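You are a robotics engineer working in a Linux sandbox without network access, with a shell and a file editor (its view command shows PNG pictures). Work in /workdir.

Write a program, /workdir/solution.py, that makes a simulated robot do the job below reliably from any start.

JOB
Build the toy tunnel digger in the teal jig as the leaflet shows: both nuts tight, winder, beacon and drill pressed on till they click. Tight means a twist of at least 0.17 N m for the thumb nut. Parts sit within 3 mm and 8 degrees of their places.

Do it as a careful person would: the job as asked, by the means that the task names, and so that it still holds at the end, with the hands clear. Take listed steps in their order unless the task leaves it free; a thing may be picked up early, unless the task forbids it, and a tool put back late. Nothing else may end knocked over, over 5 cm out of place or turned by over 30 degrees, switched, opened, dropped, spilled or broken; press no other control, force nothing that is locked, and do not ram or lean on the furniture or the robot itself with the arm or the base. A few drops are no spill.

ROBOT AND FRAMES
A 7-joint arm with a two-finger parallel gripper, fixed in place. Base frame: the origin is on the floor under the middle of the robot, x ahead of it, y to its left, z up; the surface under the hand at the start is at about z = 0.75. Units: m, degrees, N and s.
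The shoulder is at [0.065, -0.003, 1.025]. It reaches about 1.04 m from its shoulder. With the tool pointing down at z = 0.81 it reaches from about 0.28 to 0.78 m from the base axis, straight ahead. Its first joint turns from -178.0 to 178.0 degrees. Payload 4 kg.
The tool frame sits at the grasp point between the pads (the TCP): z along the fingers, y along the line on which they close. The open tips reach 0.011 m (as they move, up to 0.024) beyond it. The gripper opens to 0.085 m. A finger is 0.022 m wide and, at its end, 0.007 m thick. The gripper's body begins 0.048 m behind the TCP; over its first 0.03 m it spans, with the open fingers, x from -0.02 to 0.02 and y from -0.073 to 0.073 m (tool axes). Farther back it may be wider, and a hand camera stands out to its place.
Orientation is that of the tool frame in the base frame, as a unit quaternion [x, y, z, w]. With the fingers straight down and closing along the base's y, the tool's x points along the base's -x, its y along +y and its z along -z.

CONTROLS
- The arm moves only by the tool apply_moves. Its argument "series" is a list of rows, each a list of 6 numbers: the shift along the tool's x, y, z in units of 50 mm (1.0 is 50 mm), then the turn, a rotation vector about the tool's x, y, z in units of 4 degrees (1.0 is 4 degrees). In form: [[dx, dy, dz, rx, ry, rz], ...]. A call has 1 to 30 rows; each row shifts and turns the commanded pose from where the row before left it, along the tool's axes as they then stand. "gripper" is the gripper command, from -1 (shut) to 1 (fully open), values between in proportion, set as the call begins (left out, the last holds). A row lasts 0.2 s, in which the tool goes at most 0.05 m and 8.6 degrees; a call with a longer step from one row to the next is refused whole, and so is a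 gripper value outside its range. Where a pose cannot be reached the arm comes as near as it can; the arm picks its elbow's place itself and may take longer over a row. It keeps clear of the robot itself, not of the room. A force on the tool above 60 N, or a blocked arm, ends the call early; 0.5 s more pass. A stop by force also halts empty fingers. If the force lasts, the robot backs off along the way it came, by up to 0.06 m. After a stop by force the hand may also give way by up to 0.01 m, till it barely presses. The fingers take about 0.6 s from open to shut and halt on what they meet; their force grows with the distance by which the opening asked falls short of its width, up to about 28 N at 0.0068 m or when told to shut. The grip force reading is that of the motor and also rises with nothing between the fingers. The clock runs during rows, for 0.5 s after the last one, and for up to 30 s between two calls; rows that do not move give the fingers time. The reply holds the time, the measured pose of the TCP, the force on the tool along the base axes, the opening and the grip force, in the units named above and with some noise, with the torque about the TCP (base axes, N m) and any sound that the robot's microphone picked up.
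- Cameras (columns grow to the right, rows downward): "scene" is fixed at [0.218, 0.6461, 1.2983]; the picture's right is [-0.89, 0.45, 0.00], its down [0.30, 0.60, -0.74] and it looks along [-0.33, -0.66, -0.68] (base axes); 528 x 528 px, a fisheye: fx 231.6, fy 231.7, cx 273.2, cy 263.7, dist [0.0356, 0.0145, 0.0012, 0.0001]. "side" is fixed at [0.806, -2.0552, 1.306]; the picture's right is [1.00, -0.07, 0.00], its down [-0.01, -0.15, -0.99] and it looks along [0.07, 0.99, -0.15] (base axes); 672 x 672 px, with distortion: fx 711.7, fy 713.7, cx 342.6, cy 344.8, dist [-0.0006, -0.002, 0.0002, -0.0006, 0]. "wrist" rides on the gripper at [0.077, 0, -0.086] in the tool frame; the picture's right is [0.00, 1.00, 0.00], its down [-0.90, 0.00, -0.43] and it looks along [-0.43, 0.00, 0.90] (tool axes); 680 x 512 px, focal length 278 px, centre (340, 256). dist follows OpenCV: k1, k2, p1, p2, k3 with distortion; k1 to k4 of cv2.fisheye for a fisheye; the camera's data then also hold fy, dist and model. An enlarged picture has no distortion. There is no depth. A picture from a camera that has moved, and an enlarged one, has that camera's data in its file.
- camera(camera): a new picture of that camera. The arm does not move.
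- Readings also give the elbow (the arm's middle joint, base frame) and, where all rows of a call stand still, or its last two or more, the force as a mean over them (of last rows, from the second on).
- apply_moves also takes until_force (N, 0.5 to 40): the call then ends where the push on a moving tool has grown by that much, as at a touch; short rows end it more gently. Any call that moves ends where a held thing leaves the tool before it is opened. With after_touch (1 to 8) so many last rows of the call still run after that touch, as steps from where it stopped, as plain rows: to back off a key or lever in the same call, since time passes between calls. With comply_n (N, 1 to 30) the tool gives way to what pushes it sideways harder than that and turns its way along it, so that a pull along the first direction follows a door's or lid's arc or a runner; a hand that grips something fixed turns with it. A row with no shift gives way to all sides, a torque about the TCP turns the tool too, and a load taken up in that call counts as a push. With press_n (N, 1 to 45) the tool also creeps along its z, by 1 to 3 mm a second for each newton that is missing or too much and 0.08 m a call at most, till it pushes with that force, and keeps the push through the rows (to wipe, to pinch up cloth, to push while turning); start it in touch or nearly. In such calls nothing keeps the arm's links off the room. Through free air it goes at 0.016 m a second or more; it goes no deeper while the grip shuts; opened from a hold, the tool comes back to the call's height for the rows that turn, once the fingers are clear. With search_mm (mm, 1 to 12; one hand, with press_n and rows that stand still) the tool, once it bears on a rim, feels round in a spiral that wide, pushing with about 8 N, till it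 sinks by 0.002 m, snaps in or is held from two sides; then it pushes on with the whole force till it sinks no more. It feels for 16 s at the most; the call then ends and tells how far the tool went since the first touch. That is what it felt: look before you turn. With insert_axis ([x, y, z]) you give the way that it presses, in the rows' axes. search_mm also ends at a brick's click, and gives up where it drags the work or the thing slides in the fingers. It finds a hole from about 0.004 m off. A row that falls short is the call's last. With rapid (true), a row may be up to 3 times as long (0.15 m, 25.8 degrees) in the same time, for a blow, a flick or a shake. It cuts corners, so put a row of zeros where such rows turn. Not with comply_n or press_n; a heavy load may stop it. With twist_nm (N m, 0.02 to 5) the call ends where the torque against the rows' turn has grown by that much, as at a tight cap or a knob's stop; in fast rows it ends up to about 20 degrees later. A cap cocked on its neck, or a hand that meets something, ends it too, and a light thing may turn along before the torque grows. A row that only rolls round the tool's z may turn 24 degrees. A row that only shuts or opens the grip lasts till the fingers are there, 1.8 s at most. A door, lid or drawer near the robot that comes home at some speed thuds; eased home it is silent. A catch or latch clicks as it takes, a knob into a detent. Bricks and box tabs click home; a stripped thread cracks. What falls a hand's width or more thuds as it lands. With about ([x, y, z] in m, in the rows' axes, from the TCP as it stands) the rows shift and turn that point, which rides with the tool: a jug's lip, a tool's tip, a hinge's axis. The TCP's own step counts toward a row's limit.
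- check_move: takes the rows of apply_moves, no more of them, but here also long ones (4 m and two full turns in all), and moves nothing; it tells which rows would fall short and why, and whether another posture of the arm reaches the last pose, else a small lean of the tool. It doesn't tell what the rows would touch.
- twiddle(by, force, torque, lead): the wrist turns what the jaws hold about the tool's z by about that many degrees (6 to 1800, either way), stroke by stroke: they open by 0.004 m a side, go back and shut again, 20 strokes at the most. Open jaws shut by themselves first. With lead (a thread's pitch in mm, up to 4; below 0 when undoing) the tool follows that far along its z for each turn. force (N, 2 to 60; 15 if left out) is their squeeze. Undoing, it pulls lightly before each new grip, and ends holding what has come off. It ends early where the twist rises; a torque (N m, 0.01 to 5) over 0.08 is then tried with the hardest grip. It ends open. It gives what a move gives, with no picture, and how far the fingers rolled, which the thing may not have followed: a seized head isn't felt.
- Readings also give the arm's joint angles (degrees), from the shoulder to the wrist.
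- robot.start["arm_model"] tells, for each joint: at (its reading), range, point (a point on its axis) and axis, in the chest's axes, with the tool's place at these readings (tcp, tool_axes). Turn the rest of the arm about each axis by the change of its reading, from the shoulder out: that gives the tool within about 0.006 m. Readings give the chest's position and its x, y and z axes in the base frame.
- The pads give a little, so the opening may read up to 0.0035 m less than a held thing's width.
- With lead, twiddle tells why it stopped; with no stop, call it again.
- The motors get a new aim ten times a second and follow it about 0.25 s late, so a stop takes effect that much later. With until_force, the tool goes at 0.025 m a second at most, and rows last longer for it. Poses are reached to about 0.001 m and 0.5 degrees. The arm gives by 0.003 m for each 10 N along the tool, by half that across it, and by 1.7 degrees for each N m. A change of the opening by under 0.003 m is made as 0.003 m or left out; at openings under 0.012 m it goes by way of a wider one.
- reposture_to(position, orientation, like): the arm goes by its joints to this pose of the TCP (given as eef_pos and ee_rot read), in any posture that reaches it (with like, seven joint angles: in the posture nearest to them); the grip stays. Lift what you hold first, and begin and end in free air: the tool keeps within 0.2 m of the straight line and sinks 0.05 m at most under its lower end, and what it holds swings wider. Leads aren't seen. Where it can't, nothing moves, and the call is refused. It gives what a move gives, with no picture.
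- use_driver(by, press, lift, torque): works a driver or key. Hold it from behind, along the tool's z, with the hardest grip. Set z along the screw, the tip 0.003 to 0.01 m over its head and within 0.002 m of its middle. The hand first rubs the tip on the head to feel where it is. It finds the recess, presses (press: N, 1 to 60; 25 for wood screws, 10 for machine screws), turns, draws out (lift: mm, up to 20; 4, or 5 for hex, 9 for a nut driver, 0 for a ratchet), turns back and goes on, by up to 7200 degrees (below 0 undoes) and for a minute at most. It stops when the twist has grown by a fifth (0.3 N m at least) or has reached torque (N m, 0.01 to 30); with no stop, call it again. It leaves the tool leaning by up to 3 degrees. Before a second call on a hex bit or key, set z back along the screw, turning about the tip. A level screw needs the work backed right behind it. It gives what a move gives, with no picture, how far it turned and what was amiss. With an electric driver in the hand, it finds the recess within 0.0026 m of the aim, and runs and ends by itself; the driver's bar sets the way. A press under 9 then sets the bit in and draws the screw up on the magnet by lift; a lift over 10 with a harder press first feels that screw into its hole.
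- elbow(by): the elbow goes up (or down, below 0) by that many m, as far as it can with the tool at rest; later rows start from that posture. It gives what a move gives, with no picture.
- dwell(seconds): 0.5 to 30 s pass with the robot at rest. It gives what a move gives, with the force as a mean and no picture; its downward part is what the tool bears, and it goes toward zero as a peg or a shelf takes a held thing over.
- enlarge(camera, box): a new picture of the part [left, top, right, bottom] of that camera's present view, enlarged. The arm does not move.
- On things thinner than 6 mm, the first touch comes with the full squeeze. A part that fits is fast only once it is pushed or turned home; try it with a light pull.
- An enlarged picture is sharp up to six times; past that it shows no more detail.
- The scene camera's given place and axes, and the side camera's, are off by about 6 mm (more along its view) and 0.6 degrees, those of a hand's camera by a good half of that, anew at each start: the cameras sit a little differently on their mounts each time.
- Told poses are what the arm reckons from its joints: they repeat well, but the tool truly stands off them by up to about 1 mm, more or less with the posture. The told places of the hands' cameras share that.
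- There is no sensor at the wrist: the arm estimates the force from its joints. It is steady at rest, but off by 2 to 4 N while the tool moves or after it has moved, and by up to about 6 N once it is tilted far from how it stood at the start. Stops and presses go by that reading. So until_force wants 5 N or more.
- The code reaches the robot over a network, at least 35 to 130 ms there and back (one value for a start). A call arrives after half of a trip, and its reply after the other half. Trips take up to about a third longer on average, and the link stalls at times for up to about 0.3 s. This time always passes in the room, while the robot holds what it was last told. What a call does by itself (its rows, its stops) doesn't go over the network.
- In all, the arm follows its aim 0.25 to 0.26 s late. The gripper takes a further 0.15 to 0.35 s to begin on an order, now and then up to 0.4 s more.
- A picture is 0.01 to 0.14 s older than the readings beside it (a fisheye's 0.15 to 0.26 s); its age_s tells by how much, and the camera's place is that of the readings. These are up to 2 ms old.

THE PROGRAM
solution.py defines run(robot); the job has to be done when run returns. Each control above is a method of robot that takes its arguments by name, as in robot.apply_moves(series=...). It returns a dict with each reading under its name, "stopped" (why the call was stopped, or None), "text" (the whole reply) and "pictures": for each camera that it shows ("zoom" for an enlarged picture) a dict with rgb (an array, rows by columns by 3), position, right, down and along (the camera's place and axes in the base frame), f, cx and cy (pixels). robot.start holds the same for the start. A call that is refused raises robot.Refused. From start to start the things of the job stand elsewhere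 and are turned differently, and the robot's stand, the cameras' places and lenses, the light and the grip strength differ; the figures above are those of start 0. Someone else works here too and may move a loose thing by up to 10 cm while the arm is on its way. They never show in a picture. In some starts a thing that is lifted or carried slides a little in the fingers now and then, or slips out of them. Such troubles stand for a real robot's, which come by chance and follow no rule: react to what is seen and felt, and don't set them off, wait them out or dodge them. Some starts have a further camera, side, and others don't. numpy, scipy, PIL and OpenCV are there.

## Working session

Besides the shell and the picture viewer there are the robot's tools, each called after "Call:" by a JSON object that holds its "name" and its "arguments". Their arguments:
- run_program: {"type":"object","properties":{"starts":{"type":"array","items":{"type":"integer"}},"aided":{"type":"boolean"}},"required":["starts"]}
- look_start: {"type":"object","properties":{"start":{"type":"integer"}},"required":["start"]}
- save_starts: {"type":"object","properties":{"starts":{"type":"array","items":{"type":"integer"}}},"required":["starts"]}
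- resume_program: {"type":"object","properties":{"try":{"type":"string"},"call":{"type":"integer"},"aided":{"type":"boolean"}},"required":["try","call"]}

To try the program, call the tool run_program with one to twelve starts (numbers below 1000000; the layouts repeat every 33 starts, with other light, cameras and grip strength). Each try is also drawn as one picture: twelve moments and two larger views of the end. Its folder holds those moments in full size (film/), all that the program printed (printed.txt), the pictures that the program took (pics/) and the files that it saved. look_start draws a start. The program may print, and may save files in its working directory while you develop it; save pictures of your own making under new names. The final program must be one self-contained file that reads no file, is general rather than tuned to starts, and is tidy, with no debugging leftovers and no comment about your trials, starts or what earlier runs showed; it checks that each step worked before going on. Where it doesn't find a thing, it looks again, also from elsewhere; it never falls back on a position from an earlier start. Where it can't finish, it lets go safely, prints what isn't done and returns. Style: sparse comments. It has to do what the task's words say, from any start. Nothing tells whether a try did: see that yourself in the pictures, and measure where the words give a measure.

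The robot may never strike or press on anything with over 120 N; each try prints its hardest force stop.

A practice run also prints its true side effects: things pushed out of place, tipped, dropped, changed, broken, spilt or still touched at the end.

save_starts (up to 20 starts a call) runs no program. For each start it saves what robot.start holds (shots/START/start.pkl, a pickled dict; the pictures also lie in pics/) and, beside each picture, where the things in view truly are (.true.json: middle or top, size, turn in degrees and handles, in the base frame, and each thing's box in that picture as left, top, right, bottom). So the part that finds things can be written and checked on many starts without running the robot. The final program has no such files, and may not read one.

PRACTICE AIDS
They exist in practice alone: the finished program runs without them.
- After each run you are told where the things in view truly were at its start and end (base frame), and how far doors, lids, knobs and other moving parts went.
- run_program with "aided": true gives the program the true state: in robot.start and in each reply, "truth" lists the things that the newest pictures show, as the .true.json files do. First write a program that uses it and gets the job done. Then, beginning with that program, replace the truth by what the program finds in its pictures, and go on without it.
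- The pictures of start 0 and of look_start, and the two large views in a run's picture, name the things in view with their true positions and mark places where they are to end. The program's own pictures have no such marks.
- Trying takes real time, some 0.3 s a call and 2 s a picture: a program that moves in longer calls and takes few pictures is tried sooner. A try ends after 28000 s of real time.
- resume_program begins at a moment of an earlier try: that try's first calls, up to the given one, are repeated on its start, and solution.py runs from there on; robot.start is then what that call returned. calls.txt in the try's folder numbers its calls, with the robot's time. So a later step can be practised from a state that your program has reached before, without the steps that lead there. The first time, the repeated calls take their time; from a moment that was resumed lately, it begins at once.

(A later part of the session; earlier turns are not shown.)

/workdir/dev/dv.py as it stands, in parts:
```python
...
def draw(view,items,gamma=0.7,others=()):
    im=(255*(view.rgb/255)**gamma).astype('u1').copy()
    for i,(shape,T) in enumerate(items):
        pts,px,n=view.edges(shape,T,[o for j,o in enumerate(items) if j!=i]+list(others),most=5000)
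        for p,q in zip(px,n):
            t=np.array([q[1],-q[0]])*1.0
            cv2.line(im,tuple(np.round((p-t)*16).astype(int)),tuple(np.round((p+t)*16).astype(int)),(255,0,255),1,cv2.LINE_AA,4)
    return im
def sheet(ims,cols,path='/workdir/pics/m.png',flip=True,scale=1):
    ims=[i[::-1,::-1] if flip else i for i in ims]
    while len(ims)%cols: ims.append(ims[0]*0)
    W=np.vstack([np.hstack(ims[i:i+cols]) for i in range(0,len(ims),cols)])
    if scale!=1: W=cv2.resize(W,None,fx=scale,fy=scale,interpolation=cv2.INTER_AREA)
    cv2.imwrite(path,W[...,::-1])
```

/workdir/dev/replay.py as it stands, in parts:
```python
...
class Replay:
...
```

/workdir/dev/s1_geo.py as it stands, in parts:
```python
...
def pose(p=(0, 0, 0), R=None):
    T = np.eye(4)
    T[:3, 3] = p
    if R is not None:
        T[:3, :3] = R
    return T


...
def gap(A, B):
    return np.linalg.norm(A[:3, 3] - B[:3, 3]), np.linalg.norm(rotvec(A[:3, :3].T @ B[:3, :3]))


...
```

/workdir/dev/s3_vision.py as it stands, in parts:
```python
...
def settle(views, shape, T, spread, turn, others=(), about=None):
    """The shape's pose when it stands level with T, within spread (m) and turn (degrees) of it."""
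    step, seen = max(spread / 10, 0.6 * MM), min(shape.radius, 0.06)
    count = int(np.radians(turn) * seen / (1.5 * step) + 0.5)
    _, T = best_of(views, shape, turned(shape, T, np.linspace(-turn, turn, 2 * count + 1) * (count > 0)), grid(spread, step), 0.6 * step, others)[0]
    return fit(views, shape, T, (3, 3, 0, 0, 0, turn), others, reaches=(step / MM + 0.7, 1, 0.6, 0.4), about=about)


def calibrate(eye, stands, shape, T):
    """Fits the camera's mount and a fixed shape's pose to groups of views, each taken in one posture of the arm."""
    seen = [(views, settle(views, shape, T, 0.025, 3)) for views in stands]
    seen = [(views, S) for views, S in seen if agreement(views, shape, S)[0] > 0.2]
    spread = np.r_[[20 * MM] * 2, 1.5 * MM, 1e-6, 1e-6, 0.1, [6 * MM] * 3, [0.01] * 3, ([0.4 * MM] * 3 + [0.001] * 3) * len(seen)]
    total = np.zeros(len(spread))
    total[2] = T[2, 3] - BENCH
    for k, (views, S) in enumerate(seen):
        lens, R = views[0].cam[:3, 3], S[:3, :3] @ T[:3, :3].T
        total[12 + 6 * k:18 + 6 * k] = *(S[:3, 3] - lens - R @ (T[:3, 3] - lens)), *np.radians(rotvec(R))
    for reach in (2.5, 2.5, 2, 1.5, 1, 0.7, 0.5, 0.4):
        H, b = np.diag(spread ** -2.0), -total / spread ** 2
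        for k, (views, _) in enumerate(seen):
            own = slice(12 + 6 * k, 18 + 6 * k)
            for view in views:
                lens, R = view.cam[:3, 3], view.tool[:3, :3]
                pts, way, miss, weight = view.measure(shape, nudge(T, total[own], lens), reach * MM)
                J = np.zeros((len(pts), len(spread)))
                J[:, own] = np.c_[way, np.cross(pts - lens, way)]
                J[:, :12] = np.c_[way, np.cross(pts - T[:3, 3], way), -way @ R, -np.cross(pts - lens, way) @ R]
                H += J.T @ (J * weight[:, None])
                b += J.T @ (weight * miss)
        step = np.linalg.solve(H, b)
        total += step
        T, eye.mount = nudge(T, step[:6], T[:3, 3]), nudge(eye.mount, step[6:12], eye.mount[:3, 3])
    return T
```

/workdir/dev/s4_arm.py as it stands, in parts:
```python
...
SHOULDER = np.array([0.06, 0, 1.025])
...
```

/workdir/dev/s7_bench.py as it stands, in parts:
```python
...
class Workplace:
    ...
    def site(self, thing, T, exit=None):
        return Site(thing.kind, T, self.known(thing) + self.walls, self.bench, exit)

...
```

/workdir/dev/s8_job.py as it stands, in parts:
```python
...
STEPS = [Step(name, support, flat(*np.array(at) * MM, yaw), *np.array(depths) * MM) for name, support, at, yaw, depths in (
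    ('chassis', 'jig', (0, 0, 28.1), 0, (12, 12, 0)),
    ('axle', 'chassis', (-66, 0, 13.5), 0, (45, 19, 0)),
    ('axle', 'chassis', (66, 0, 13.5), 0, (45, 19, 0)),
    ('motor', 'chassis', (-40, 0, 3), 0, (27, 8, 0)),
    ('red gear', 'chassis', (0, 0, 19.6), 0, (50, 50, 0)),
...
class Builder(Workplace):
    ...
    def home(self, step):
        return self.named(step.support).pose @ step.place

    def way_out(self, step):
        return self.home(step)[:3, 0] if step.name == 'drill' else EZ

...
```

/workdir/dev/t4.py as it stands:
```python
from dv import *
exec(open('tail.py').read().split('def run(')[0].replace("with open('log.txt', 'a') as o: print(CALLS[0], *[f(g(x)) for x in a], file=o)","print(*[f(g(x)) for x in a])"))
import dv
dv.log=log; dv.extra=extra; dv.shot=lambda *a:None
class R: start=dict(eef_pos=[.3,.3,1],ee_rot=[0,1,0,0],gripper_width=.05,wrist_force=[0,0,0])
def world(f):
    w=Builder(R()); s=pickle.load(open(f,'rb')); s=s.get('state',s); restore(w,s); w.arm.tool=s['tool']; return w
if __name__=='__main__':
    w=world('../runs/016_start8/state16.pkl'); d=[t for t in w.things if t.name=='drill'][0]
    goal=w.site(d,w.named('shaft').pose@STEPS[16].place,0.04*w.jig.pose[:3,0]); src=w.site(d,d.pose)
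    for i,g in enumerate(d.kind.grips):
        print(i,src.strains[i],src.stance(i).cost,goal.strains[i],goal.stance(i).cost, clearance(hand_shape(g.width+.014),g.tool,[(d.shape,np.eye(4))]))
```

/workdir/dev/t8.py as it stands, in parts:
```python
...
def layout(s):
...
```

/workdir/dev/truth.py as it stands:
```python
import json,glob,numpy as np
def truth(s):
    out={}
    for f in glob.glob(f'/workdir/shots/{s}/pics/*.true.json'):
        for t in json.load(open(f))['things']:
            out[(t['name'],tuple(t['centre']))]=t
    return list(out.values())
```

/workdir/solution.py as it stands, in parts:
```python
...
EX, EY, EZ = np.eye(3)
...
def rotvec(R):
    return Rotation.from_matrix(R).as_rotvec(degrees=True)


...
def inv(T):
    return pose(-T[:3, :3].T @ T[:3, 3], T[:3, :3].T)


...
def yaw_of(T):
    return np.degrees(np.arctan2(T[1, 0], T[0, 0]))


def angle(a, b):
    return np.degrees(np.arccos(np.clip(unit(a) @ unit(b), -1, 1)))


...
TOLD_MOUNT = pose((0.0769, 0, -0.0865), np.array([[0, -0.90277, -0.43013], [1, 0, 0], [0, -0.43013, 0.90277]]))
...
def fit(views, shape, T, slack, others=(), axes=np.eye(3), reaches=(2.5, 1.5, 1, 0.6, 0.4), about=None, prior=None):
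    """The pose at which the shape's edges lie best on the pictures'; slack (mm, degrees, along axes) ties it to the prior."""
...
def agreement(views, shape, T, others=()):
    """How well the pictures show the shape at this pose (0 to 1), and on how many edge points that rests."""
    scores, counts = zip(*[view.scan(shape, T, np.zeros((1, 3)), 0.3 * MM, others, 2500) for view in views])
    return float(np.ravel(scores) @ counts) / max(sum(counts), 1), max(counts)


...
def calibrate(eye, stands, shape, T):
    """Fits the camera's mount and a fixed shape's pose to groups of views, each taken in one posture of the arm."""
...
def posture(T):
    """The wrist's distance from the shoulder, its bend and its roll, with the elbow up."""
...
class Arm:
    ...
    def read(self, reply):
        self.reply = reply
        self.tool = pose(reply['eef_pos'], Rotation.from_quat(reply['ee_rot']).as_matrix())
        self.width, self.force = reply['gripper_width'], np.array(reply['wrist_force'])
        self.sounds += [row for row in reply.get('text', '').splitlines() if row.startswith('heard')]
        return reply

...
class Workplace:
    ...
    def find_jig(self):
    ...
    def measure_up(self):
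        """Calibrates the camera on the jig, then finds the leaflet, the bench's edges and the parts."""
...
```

View /workdir/pics/leaf1.png

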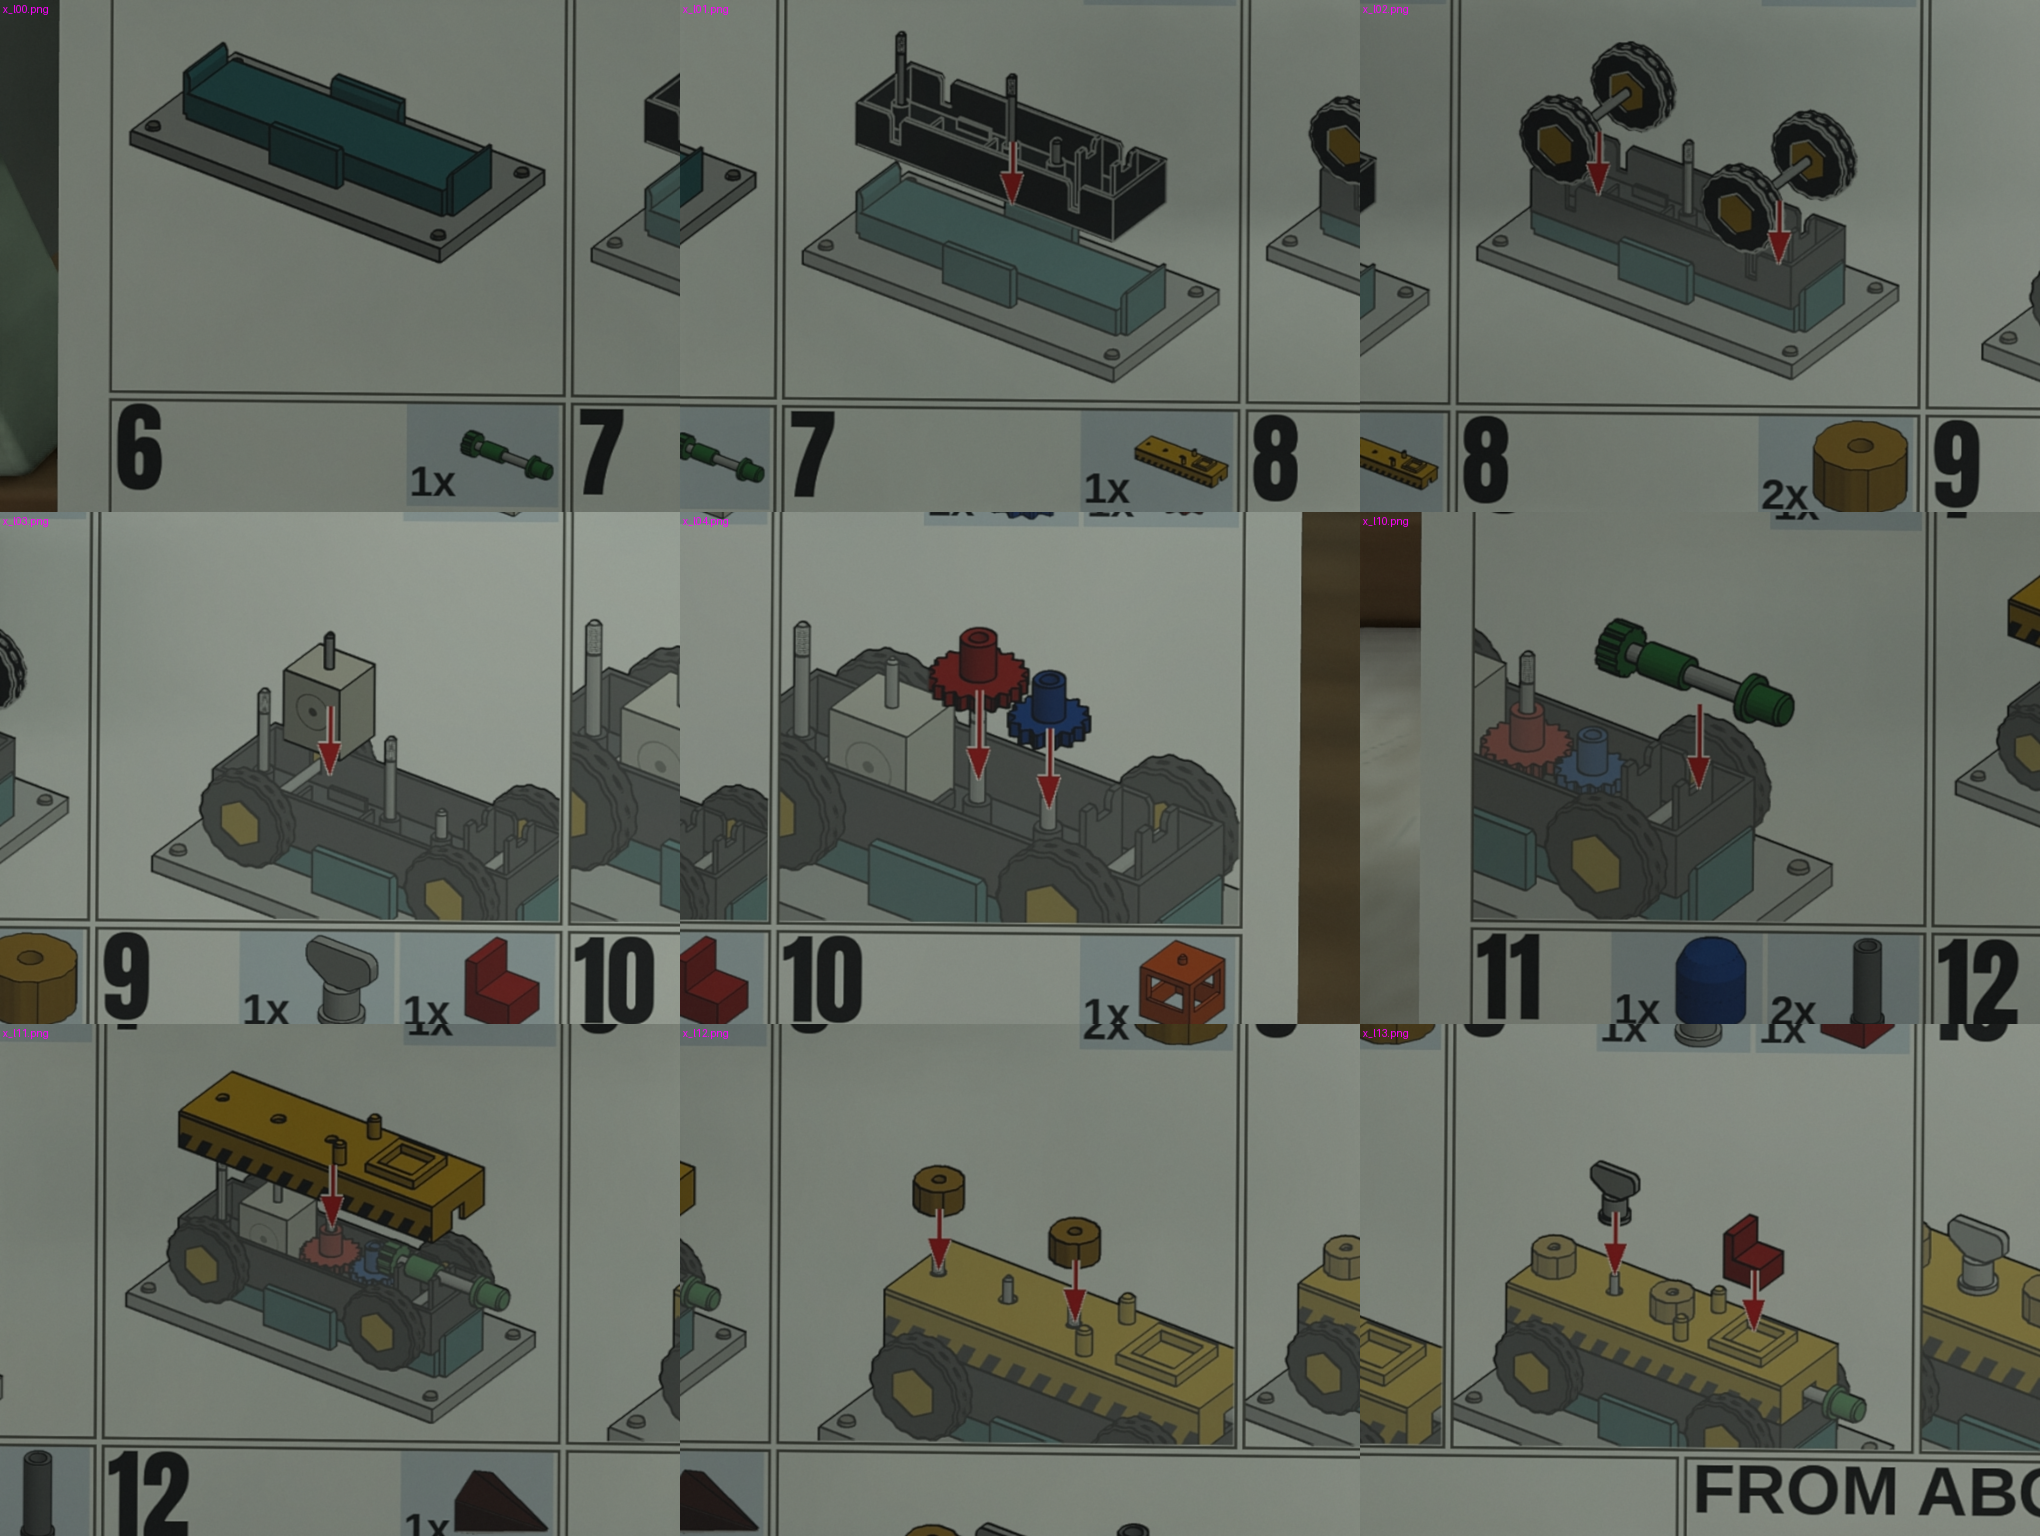

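View /workdir/pics/leaf2.png

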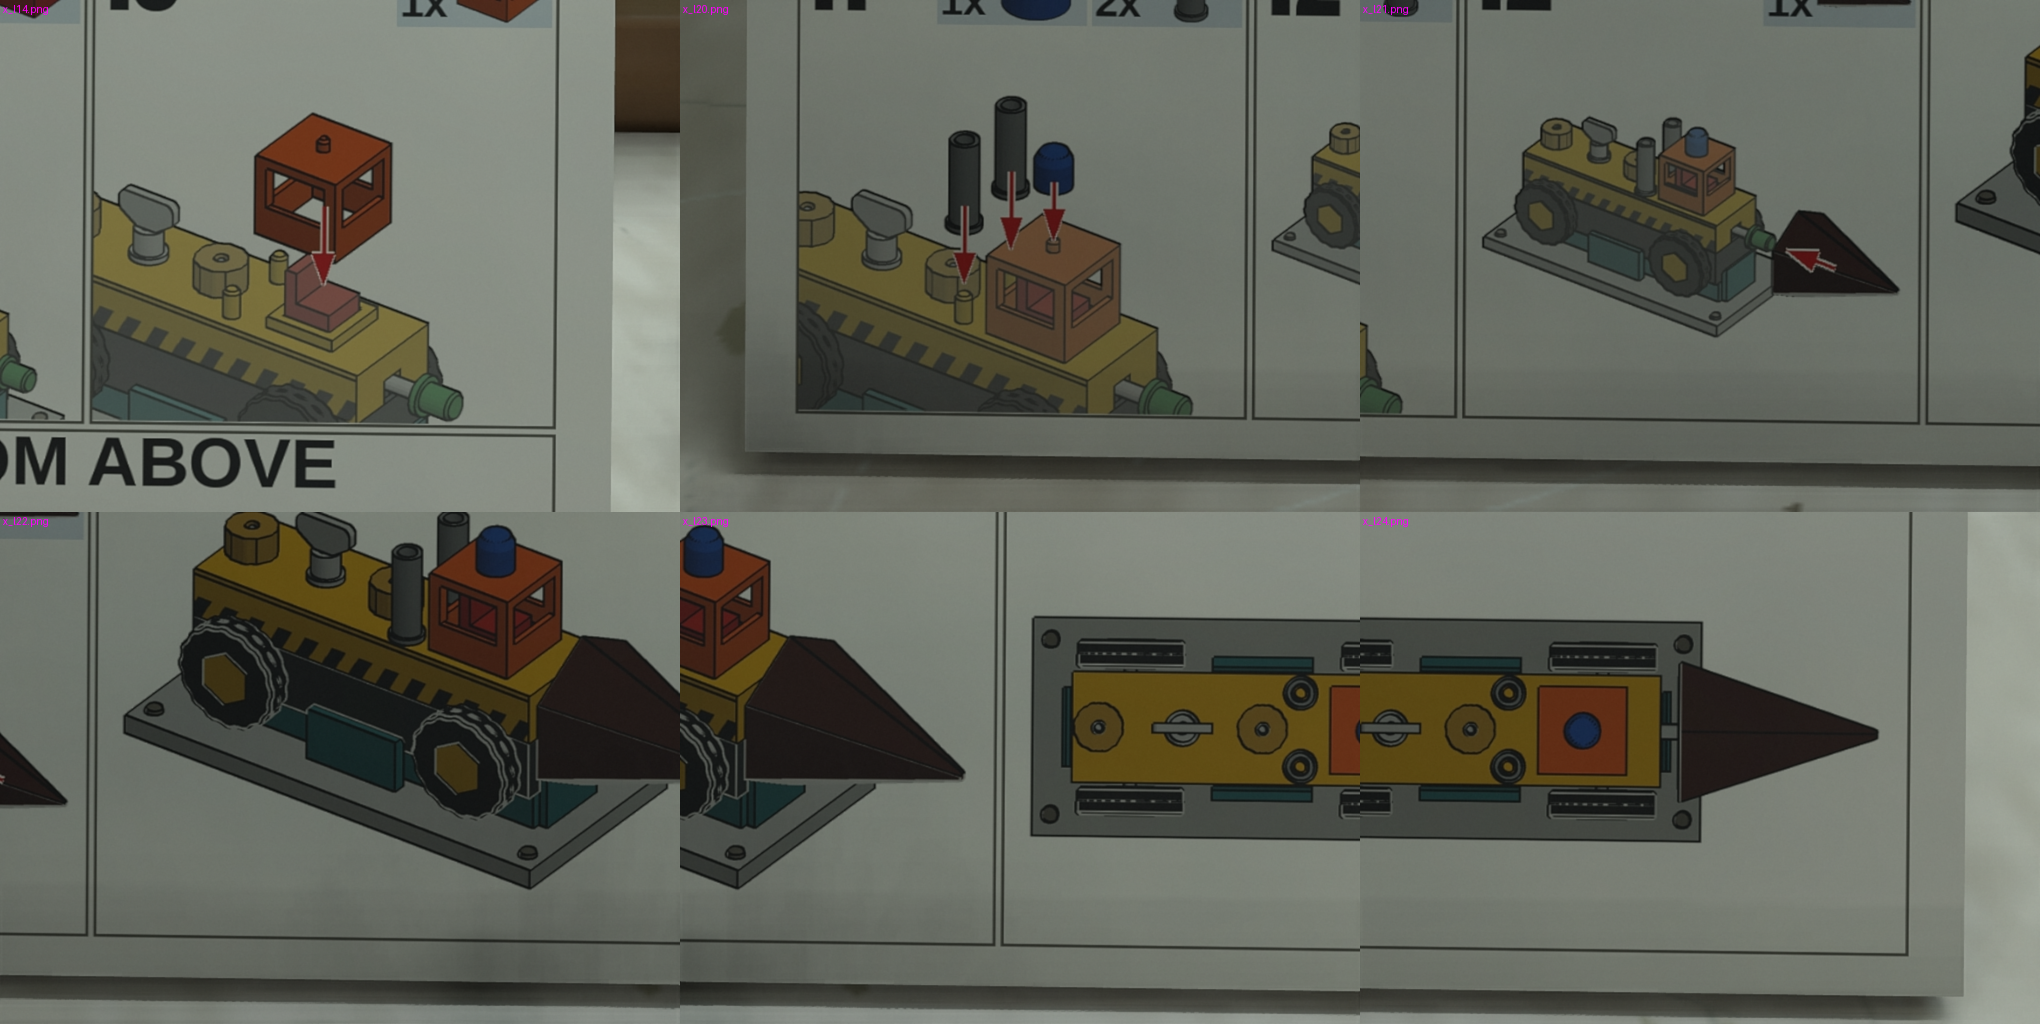

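```bash
cd /workdir/dev && cat > t10.py <<'EOF'
from replay import *
def stands_of(run):
    g={}; exec(open(run+'/solution.py').read(),g); g['log']=lambda *a:None
    w=g['Builder'](Replay(run)); got={}
    class Stop(Exception): pass
    def cal(eye,stands,shape,T): got.update(stands=stands,T=T); raise Stop
    g['calibrate']=cal
    try: w.find_jig(); w.measure_up()
    except Stop: pass
    return w,got
if __name__=='__main__':
  for s in map(int,sys.argv[1:]):
    w,g=stands_of(f'../runs/020_start{s}'); T=calibrate(w.arm,g['stands'],w.jig.shape,g['T'])
    print(s,(w.arm.mount-TOLD_MOUNT)[:3,3]*1000,rotvec(w.arm.mount[:3,:3]@TOLD_MOUNT[:3,:3].T),T[:3,3]*1000,yaw_of(T))
    for vs in g['stands']:
        F=fit(vs,w.jig.shape,T,(5,5,0,0,0,2),reaches=(5,4,3,2.5,1.5,1,.6,.4))
        print('   roll',round(posture(vs[0].tool)[2]),'tilt',round(angle(vs[0].tool[:3,2],-EZ)),'agree %.2f'%agreement(vs,w.jig.shape,T)[0],'own %.2f'%agreement(vs,w.jig.shape,F)[0],(inv(T)@F)[:3,3]*1000,round(yaw_of(inv(T)@F),2))
EOF
ls ../runs/020_start0 | head -20; python t10.py 0 7 16 3 1 10; cat t8_even.txt t8_odd.txt
```

```text
calls.txt
cam.pkl
film
film.png
log.txt
pics
printed.txt
replies.txt
solution.py
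state0.pkl
state1.pkl
state2.pkl
state_.pkl
v0027.jpg
v0027.pkl
v0046.jpg
v0046.pkl
v0054.jpg
v0054.pkl
v0062.jpg
0 [ 3.95  2.44 -4.57] [-0.39 -0.19 -0.22] [399.42 555.27 749.95] -44.90159073595441
   roll 0 tilt 10 agree 0.74 own 0.75 [-0.25 -0.14 -0.  ] 0.01
   roll 93 tilt 0 agree 0.70 own 0.75 [-0.49 -0.18 -0.  ] -0.0
   roll 0 tilt 0 agree 0.73 own 0.85 [-0.19 -0.28  0.  ] 0.01
   roll -93 tilt 0 agree 0.60 own 0.81 [-0.15 -0.54 -0.  ] -0.02
7 [ 1.66 -0.26 -0.98] [-0.13 -0.2   0.33] [429.68 512.9  748.77] -45.22141889671794
   roll 0 tilt 10 agree 0.32 own 0.55 [ 0.22 -1.32 -0.  ] -0.01
   roll 93 tilt 0 agree 0.01 own 0.01 [ 1.66 -0.17 -0.  ] 0.31
   roll 0 tilt 0 agree 0.26 own 0.32 [-0.03 -0.77 -0.  ] 0.52
   roll -93 tilt 0 agree 0.02 own 0.07 [2.32 1.81 0.  ] 0.1
16 [-2.66  1.54 -3.79] [ 0.    0.11 -0.57] [726.08  60.65 750.57] -89.31729439035017
   roll 0 tilt 10 agree 0.74 own 0.79 [ 0.47 -0.35 -0.  ] 0.05
   roll 94 tilt 8 agree 0.55 own 0.77 [ 0.02 -0.52 -0.  ] -0.02
   roll 0 tilt 0 agree 0.64 own 0.86 [-0.04 -0.38 -0.  ] 0.02
   roll -93 tilt 8 agree 0.77 own 0.82 [-0.   -0.23  0.  ] -0.04
3 [-0.41  2.84 -3.23] [0.18 0.23 0.13] [364.09 589.65 749.61] -44.58449735809077
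   roll 0 tilt 10 agree 0.70 own 0.72 [ 0.15 -0.2  -0.  ] 0.04
   roll 93 tilt 0 agree 0.65 own 0.69 [-0.19 -0.15 -0.  ] -0.05
   roll 0 tilt 0 agree 0.73 own 0.76 [-0.04 -0.19  0.  ] 0.0
   roll -93 tilt 0 agree 0.73 own 0.74 [ 0.14 -0.09 -0.  ] 0.02
1 [-3.13  0.06  0.15] [0.19 0.4  0.02] [400.65 555.34 750.17] -45.08303367348759
   roll 0 tilt 10 agree 0.73 own 0.76 [ 0.41 -0.06 -0.  ] 0.0
   roll 93 tilt 0 agree 0.50 own 0.80 [-0.45 -0.62 -0.  ] 0.0
   roll 0 tilt 0 agree 0.61 own 0.84 [-0.26 -0.4   0.  ] -0.02
   roll -93 tilt 0 agree 0.57 own 0.81 [ 0.   -0.58  0.  ] 0.01
10 [ 1.03 -0.52 -1.49] [0.21 0.13 0.18] [610.88 272.59 749.96] -44.94873980971929
   roll 0 tilt 10 agree 0.75 own 0.76 [-0.   -0.14 -0.  ] 0.01
   roll 93 tilt 0 agree 0.63 own 0.81 [-0.49 -0.37  0.  ] 0.0
   roll 0 tilt 0 agree 0.70 own 0.84 [-0.27 -0.33  0.  ] -0.0
   roll -93 tilt 0 agree 0.56 own 0.79 [-0.09 -0.65  0.  ] -0.02
0 L191 r0.65 y-45 t16 chassis[9.8, 2.9]
2 L206 r0.58 y-45 t7
4 L246 r0.60 y-90 t9 chassis[5.8] seat[12.2, 4.1] pipe[5.6]
6 L177 r0.58 y-45 t7 seat[7.7, 4.3]
8 L203 r0.60 y-45 t6
10 L213 r0.62 y-45 t14 cab[10.4, 2.8]
12 L189 r0.64 y-45 t13 chassis[8.9, 3.1]
14 L184 r0.55 y-45 t15 shell[9.6, 2.2]
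16 L231 r0.68 y-90 t11 chassis[6.0] seat[7.5]
18 L224 r0.68 y-45 t14 chassis[9.5, 3.1] shell[6.6, 2.5]
1 L212 r0.66 y-45 t14 chassis[8.9, 3.3] shell[5.7]
3 L187 r0.66 y-45 t11 chassis[7.6, 3.0] pipe[8.8, 3.3] drill['FAIL']
5 L201 r0.59 y-45 t6
7 hemmed pipe 2.7 [ 0.08 -0.11]
7 L202 r0.65 y-45 t9
9 hemmed nut 2.8 [-0.   -0.11]
9 L186 r0.65 y-45 t6 seat[8.0, 4.2] drill['FAIL']
11 L216 r0.60 y-45 t7 shell[6.1]
13 L208 r0.54 y-45 t11 seat[5.6]
15 L192 r0.65 y-45 t12 seat[10.6, 4.1]
17 L204 r0.61 y-45 t11 red gear[5.6]
19 L202 r0.63 y-45 t15 chassis[6.1] seat[8.2, 4.1]
```

```bash
cd /workdir/dev && cat > t11.py <<'EOF'
from t10 import *
w,g=stands_of('../runs/020_start7'); T=g['T']; shape=w.jig.shape
print(T[:3,3]*1000,yaw_of(T)); ims=[]
for vs in g['stands']:
    S=settle(vs,shape,T,0.025,3); print(agreement(vs,shape,S),(inv(T)@S)[:3,3]*1000,yaw_of(inv(T)@S))
    for v in vs[:1]: ims.append(draw(v,[(shape,S)]))
sheet(ims,2)
EOF
python t11.py
```

```text
[429.41 513.1  742.61] -44.824891731512615
(0.6971219778060913, 1410) [ 0.88 -1.62 -0.  ] -0.08763108109158096
(0.5014247687747474, 831) [ 7.57 10.62 -0.  ] -0.15662462212761757
(0.7146399922829948, 1037) [ 0.99 -1.9  -0.  ] -0.017154940743001265
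(0.7412693445280931, 835) [-11.36   7.77  -0.  ] -0.011898947904632688
```

View /workdir/pics/m.png

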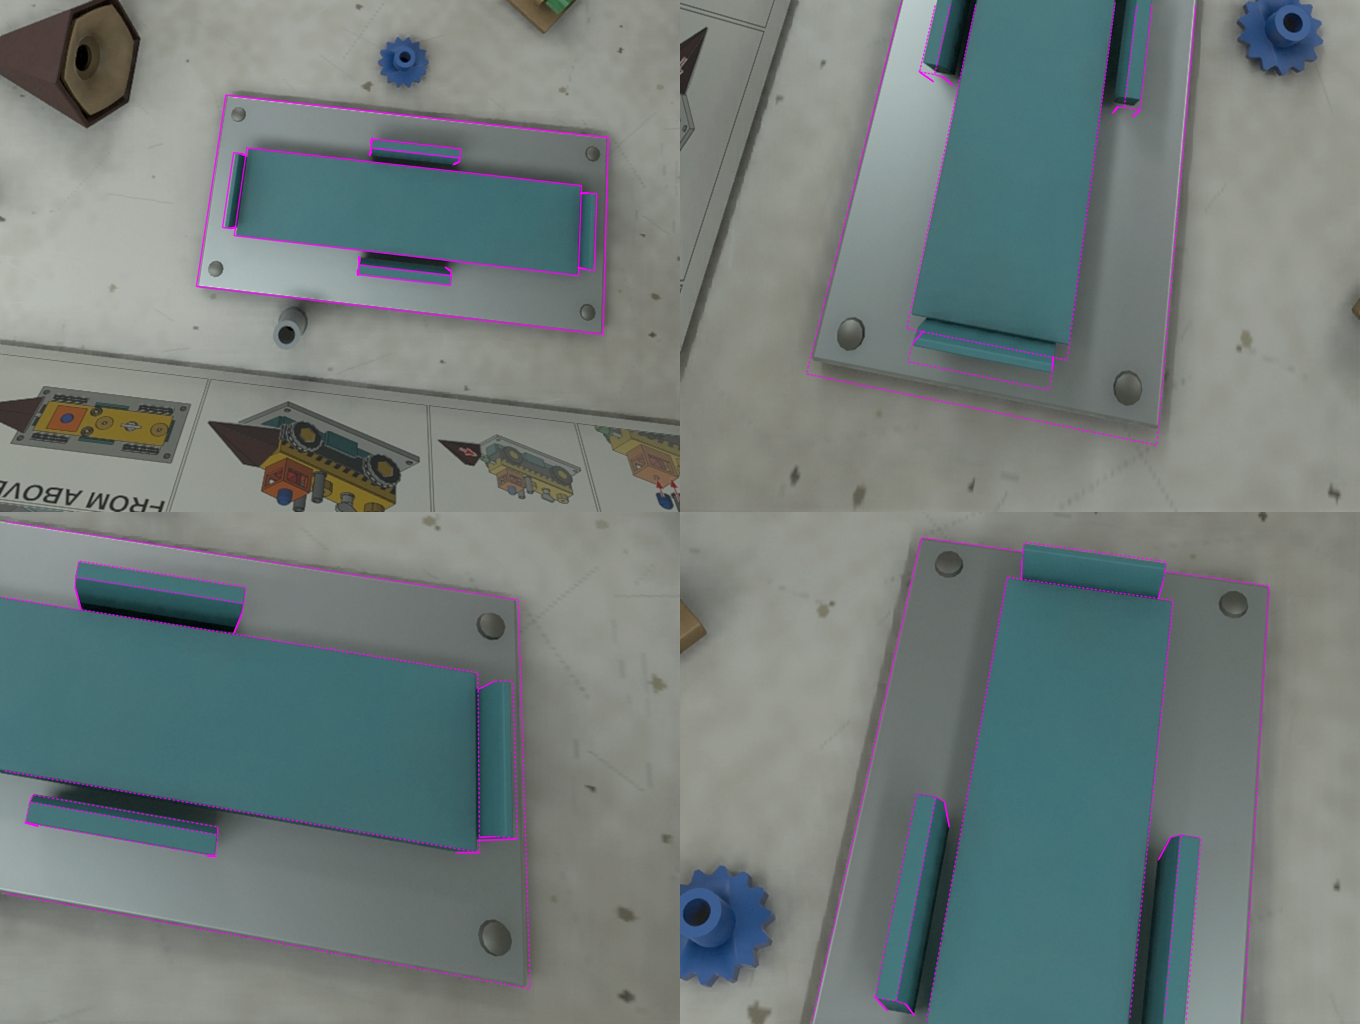

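```bash
cd /workdir/dev && cat > t11.py <<'EOF'
from t10 import *
import inspect
src=open('s3_vision.py').read(); src=src[src.index('def calibrate'):]
src=src.replace("        total += step\n","        total += step; print(reach,total[:12]*1000,total[12:].reshape(-1,6)[:,:3].ravel()*1000)\n")
exec(src)
w,g=stands_of('../runs/020_start7'); T=g['T']; shape=w.jig.shape
np.set_printoptions(precision=1)
T=calibrate(w.arm,g['stands'],shape,T)
EOF
python t11.py; cat t8_even.txt t8_odd.txt | grep -c . ; grep FAIL t8_*.txt
```

```text
2.5 [ 5.2  7.1 -0.5 -0.   0.  -3.   8.2 -0.1 -8.5  0.2  8.1  2.2] [ 0.1 -0.1 -0.  -0.4  0.4  0.2 -0.1 -0.7 -0.1  0.4  0.4 -0.1]
2.5 [ 0.  0.  0. -0.  0. -0.  0.  0.  0.  0.  0.  0.] [-0.  0.  0.  0. -0.  0.  0.  0.  0.  0.  0.  0.]
2 [ 0.1 -0.2 -0.5  0.  -0.  -5.5  0.7 -0.7 -0.2 -3.2 -1.8  5.5] [-0.1 -0.2  0.1 -0.   0.1  0.3 -0.   0.1 -0.3  0.1  0.1 -0.1]
1.5 [ 0.1 -0.2 -0.8  0.  -0.  -7.5  1.  -0.9 -0.7 -4.2 -2.2  7.2] [-0.1 -0.4  0.1 -0.   0.1  0.3 -0.   0.1 -0.3  0.1  0.1 -0.1]
1 [ 0.2 -0.2 -0.9  0.  -0.  -5.3  1.3 -0.6 -0.8 -3.  -2.6  4.6] [-0.1 -0.4  0.1 -0.   0.2  0.3 -0.   0.2 -0.3  0.2  0.1 -0.1]
0.7 [ 0.2 -0.2 -1.1  0.  -0.  -5.7  1.5 -0.4 -0.8 -2.4 -3.3  4.8] [-0.1 -0.5  0.  -0.1  0.2  0.2  0.   0.2 -0.3  0.2  0.1  0. ]
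0.5 [ 0.2 -0.2 -1.2  0.  -0.  -6.4  1.6 -0.3 -0.9 -2.3 -3.5  5.4] [-0.2 -0.5 -0.1 -0.1  0.2  0.1  0.   0.2 -0.2  0.2  0.1  0.1]
0.4 [ 0.3 -0.2 -1.2  0.  -0.  -6.9  1.7 -0.3 -1.  -2.2 -3.5  5.8] [-0.2 -0.5 -0.1 -0.1  0.2  0.1  0.1  0.2 -0.1  0.2  0.1  0.1]
34
t8_even.txt:26 L201 r0.54 y-45 t15 nut['FAIL']
t8_odd.txt:3 L187 r0.66 y-45 t11 chassis[7.6, 3.0] pipe[8.8, 3.3] drill['FAIL']
t8_odd.txt:9 L186 r0.65 y-45 t6 seat[8.0, 4.2] drill['FAIL']
```

```bash
cd /workdir/dev && cat t9.py; cat > t12.py <<'EOF'
from t8 import *
for s,name,k in ((3,'drill',16),(9,'drill',16),(26,'nut',9)):
    w,L=layout(s)
    for st in STEPS[:k-(s==26)]:
        th=min([t for t in w.things if t.name==st.name and t not in w.fitted],key=lambda t:gap(t.pose,w.home(st))[0]); th.pose=w.home(st); w.fitted.append(th)
    for th in [t for t in w.things if t.name==name]:
      for step in ([STEPS[k]] if s!=26 else STEPS[8:10]):
        goal=w.site(th,w.home(step),(step.entry+.015)*w.way_out(step)); src=w.site(th,th.pose)
        print(s,name,(inv(w.jig.pose)@th.pose)[:2,3],np.hypot(*(th.pose[:2,3]-SHOULDER[:2])))
        for i,g in enumerate(th.kind.grips):
            if np.isfinite(goal.stance(i).cost) or np.isfinite(src.stance(i).cost): 
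                j=np.argmax(-np.array([angle(T[:3,2],-EZ) for T in goal.tools[i]]))
                print('  ',i,'src %.1f %.1f'%(src.strains[i].min(),src.stance(i).cost),'goal %.1f %.1f'%(goal.strains[i].min(),goal.stance(i).cost), np.round(posture(goal.tools[i,j]),2) if name=='drill' else '',np.round(posture(src.tools[i,0]),2) if name=='drill' else '')
EOF
python t12.py
```

```text
from t8 import *
def why(w,th):
    src=w.site(th,th.pose); rows=[]
    for i,g in enumerate(th.kind.grips):
        for k in np.flatnonzero(np.isfinite(src.strains[i])):
            T=src.tools[i,k]; h=hand_shape(g.width+.007)
            c=sorted([(min(clearance(h,T@flat(0,0,-z),[(t.shape,t.pose)]) for z in (0,.025,.05)),t.name) for t in w.things if t is not th]+[(clearance(hand_shape(g.width),T,[w.bench]),'bench'),(clearance(h,T,w.walls),'wall'),(clearance(h,T,[(th.shape,th.pose)]),'self')])[0]
            rows.append((round(c[0]*1000,1),c[1],i,round(angle(T[:3,2],-EZ)),round(posture(T)[2]),round(posture(T)[0],3)))
    print(th.name,(inv(w.jig.pose)@th.pose)[:2,3],round(np.hypot(*(th.pose[:2,3]-SHOULDER[:2])),3),len(rows),[tuple(map(lambda x:x if isinstance(x,str) else float(x),r)) for r in sorted(rows)[::-1][:5]])
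if __name__=='__main__':
  for s in (7,9,10,15,17):
    w,L=layout(s); start={t:t.pose for t in w.things}
    for k,st in enumerate(STEPS):
        if 'FAIL' in solve(w,st):
            th=w.fitted[-1]; home=th.pose; th.pose=start[th]; print(s,end=' '); why(w,th); th.pose=home
3 drill [ 0.19 -0.07] 0.568480894875039
   0 src inf inf goal 0.2 0.3 [ 0.65 67.56 81.83  0.92] [   0.42   21.92 -169.17   -0.06]
   1 src inf inf goal 0.2 0.3 [  0.65  67.56 -98.17   0.92] [ 0.42 21.92 10.83 -0.06]
   2 src inf inf goal 0.4 0.4 [ 0.64 66.03 90.36  0.9 ] [   0.43   33.36 -170.93   -0.01]
   3 src inf inf goal 0.4 0.4 [  0.64  66.03 -89.64   0.9 ] [ 0.43 33.36  9.07 -0.01]
   4 src inf inf goal 0.3 1.2 [ 0.66 71.15 74.21  0.93] [   0.41   10.03 -163.95   -0.06]
   5 src inf inf goal 0.4 1.9 [   0.66   71.15 -105.79    0.93] [ 0.41 10.03 16.05 -0.06]
   6 src inf inf goal 0.5 0.6 [ 0.64 66.38 99.1   0.86] [   0.45   44.31 -172.04    0.06]
   7 src inf inf goal 0.5 0.5 [  0.64  66.38 -80.9    0.86] [ 0.45 44.31  7.96  0.06]
   10 src inf inf goal 0.2 0.3 [ 0.65 68.18 81.83  0.93] [   0.41   21.97 -170.04   -0.05]
   11 src inf inf goal 0.2 0.3 [  0.65  68.18 -98.17   0.93] [ 0.41 21.97  9.96 -0.05]
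   12 src inf inf goal 0.4 0.4 [ 0.65 66.63 90.32  0.9 ] [   0.43   33.5  -171.44   -0.01]
   13 src inf inf goal 0.4 0.4 [  0.65  66.63 -89.68   0.9 ] [ 0.43 33.5   8.56 -0.01]
   14 src inf inf goal 0.3 0.4 [ 0.66 71.79 74.25  0.94] [   0.41    9.96 -165.93   -0.06]
   15 src inf inf goal 0.4 0.6 [   0.66   71.79 -105.75    0.94] [ 0.41  9.96 14.07 -0.06]
   16 src inf inf goal 0.5 0.6 [ 0.64 66.96 99.02  0.87] [   0.45   44.51 -172.38    0.07]
   17 src inf inf goal 0.5 0.5 [  0.64  66.96 -80.98   0.87] [ 0.45 44.51  7.62  0.07]
9 drill [ 0.19 -0.07] 0.5684692972730685
   0 src inf inf goal 0.2 0.3 [ 0.65 66.67 85.34  0.92] [   0.42   24.   -172.74   -0.01]
   1 src inf inf goal 0.2 0.3 [  0.65  66.67 -94.66   0.92] [ 0.42 24.    7.26 -0.01]
   2 src inf inf goal 0.4 0.4 [ 0.64 66.27 93.92  0.9 ] [   0.44   35.45 -173.98    0.06]
   3 src inf inf goal 0.4 0.4 [  0.64  66.27 -86.08   0.9 ] [ 0.44 35.45  6.02  0.06]
   4 src inf inf goal 0.3 1.2 [ 0.65 69.16 77.29  0.92] [   0.42   12.18 -170.11   -0.04]
   5 src inf inf goal 0.4 1.9 [   0.65   69.16 -102.71    0.92] [ 0.42 12.18  9.89 -0.04]
   6 src inf inf goal 0.6 0.6 [  0.64  67.67 102.32   0.87] [   0.46   46.49 -174.94    0.14]
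   7 src inf inf goal 0.5 0.5 [  0.64  67.67 -77.68   0.87] [ 0.46 46.49  5.06  0.14]
   10 src inf inf goal 0.2 0.3 [ 0.65 67.29 85.34  0.92] [   0.42   24.12 -173.54   -0.  ]
   11 src inf inf goal 0.2 0.3 [  0.65  67.29 -94.66   0.92] [ 0.42 24.12  6.46 -0.  ]
   12 src inf inf goal 0.4 0.4 [ 0.64 66.88 93.88  0.91] [   0.44   35.64 -174.46    0.06]
   13 src inf inf goal 0.4 0.4 [  0.64  66.88 -86.12   0.91] [ 0.44 35.64  5.54  0.06]
   14 src inf inf goal 0.3 0.4 [ 0.65 69.78 77.33  0.93] [   0.41   12.19 -171.8    -0.03]
   15 src inf inf goal 0.4 0.6 [   0.65   69.78 -102.67    0.93] [ 0.41 12.19  8.2  -0.03]
   16 src inf inf goal 0.6 0.6 [  0.64  68.27 102.24   0.88] [   0.46   46.74 -175.26    0.15]
   17 src inf inf goal 0.5 0.5 [  0.64  68.27 -77.76   0.88] [ 0.46 46.74  4.74  0.15]
26 nut [ 0.09 -0.07] 0.45582123689007736
   0 src 0.0 inf goal 0.0 0.9  
   1 src 0.0 inf goal 0.0 0.9  
   2 src 0.4 inf goal 0.2 1.5  
   3 src 0.2 inf goal 0.2 1.4  
   4 src 0.2 inf goal 0.2 1.4  
   5 src 0.4 inf goal 0.2 1.5  
   6 src 0.9 inf goal 0.6 1.9  
   7 src 0.4 inf goal 0.4 1.5  
   8 src 0.4 inf goal 0.4 1.5  
   9 src 0.9 inf goal 0.6 1.9  
   10 src 1.6 inf goal 0.9 2.3  
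   11 src 0.6 inf goal 0.7 1.8  
   12 src 0.6 inf goal 0.7 1.8  
   13 src 1.6 inf goal 0.9 2.3  
   14 src 1.9 inf goal 1.5 2.9  
   15 src 0.9 inf goal 0.9 2.3  
   16 src 0.9 inf goal 0.9 2.3  
   17 src 1.9 inf goal 1.5 2.9  
   22 src 1.0 inf goal 1.0 2.6  
   23 src 2.1 inf goal 1.7 3.3  
   24 src 0.8 inf goal 0.9 2.4  
   25 src 1.9 inf goal 1.4 3.0  
   26 src 0.6 inf goal 0.7 2.3  
   27 src 1.6 inf goal 0.9 2.8  
26 nut [ 0.09 -0.07] 0.45582123689007736
   0 src 0.0 inf goal 0.0 0.5  
   1 src 0.0 inf goal 0.0 0.5  
   2 src 0.4 inf goal 0.2 1.0  
   3 src 0.2 inf goal 0.2 1.0  
   4 src 0.2 inf goal 0.2 1.0  
   5 src 0.4 inf goal 0.2 1.0  
   6 src 0.9 inf goal 0.6 1.4  
   7 src 0.4 inf goal 0.5 1.3  
   8 src 0.4 inf goal 0.5 1.3  
   9 src 0.9 inf goal 0.6 1.4  
   10 src 1.6 inf goal 0.9 1.9  
   11 src 0.6 inf goal 0.7 1.8  
   12 src 0.6 inf goal 0.7 1.8  
   13 src 1.6 inf goal 0.9 1.9  
   14 src 1.9 inf goal 1.4 2.8  
   15 src 0.9 inf goal 0.9 2.4  
   16 src 0.9 inf goal 0.9 2.4  
   17 src 1.9 inf goal 1.4 2.8  
   22 src 1.0 inf goal 1.0 2.6  
   23 src 2.1 inf goal 1.6 3.2  
   24 src 0.8 inf goal 0.9 2.4  
   25 src 1.9 inf goal 1.3 2.9  
   26 src 0.6 inf goal 0.7 2.3  
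   27 src 1.6 inf goal 0.9 2.5  
26 nut [ 0.18 -0.18] 0.3371246060435221
   0 src inf inf goal 0.0 0.9  
   1 src inf inf goal 0.0 0.9  
   2 src 0.9 0.9 goal 0.2 1.5  
   3 src 0.2 0.2 goal 0.2 1.4  
   4 src 0.2 0.2 goal 0.2 1.4  
   5 src 0.9 0.9 goal 0.2 1.5  
   6 src 1.5 1.5 goal 0.6 1.9  
   7 src 0.4 0.4 goal 0.4 1.5  
   8 src 0.4 0.4 goal 0.4 1.5  
   9 src 1.5 1.5 goal 0.6 1.9  
   10 src inf inf goal 0.9 2.3  
   11 src 0.6 0.6 goal 0.7 1.8  
   12 src 0.6 0.6 goal 0.7 1.8  
   13 src inf inf goal 0.9 2.3  
   14 src inf inf goal 1.5 2.9  
   15 src 0.8 0.8 goal 0.9 2.3  
   16 src 0.8 0.8 goal 0.9 2.3  
   17 src inf inf goal 1.5 2.9  
   22 src 0.9 inf goal 1.0 2.6  
   23 src inf inf goal 1.7 3.3  
   24 src 0.8 0.8 goal 0.9 2.4  
   25 src inf inf goal 1.4 3.0  
   26 src 0.6 0.6 goal 0.7 2.3  
   27 src inf inf goal 0.9 2.8  
26 nut [ 0.18 -0.18] 0.3371246060435221
   0 src inf inf goal 0.0 0.5  
   1 src inf inf goal 0.0 0.5  
   2 src 0.9 0.9 goal 0.2 1.0  
   3 src 0.2 0.2 goal 0.2 1.0  
   4 src 0.2 0.2 goal 0.2 1.0  
   5 src 0.9 0.9 goal 0.2 1.0  
   6 src 1.5 1.5 goal 0.6 1.4  
   7 src 0.4 0.4 goal 0.5 1.3  
   8 src 0.4 0.4 goal 0.5 1.3  
   9 src 1.5 1.5 goal 0.6 1.4  
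   10 src inf inf goal 0.9 1.9  
   11 src 0.6 0.6 goal 0.7 1.8  
   12 src 0.6 0.6 goal 0.7 1.8  
   13 src inf inf goal 0.9 1.9  
   14 src inf inf goal 1.4 2.8  
   15 src 0.8 0.8 goal 0.9 2.4  
   16 src 0.8 0.8 goal 0.9 2.4  
   17 src inf inf goal 1.4 2.8  
   22 src 0.9 inf goal 1.0 2.6  
   23 src inf inf goal 1.6 3.2  
   24 src 0.8 0.8 goal 0.9 2.4  
   25 src inf inf goal 1.3 2.9  
   26 src 0.6 0.6 goal 0.7 2.3  
   27 src inf inf goal 0.9 2.5  
```

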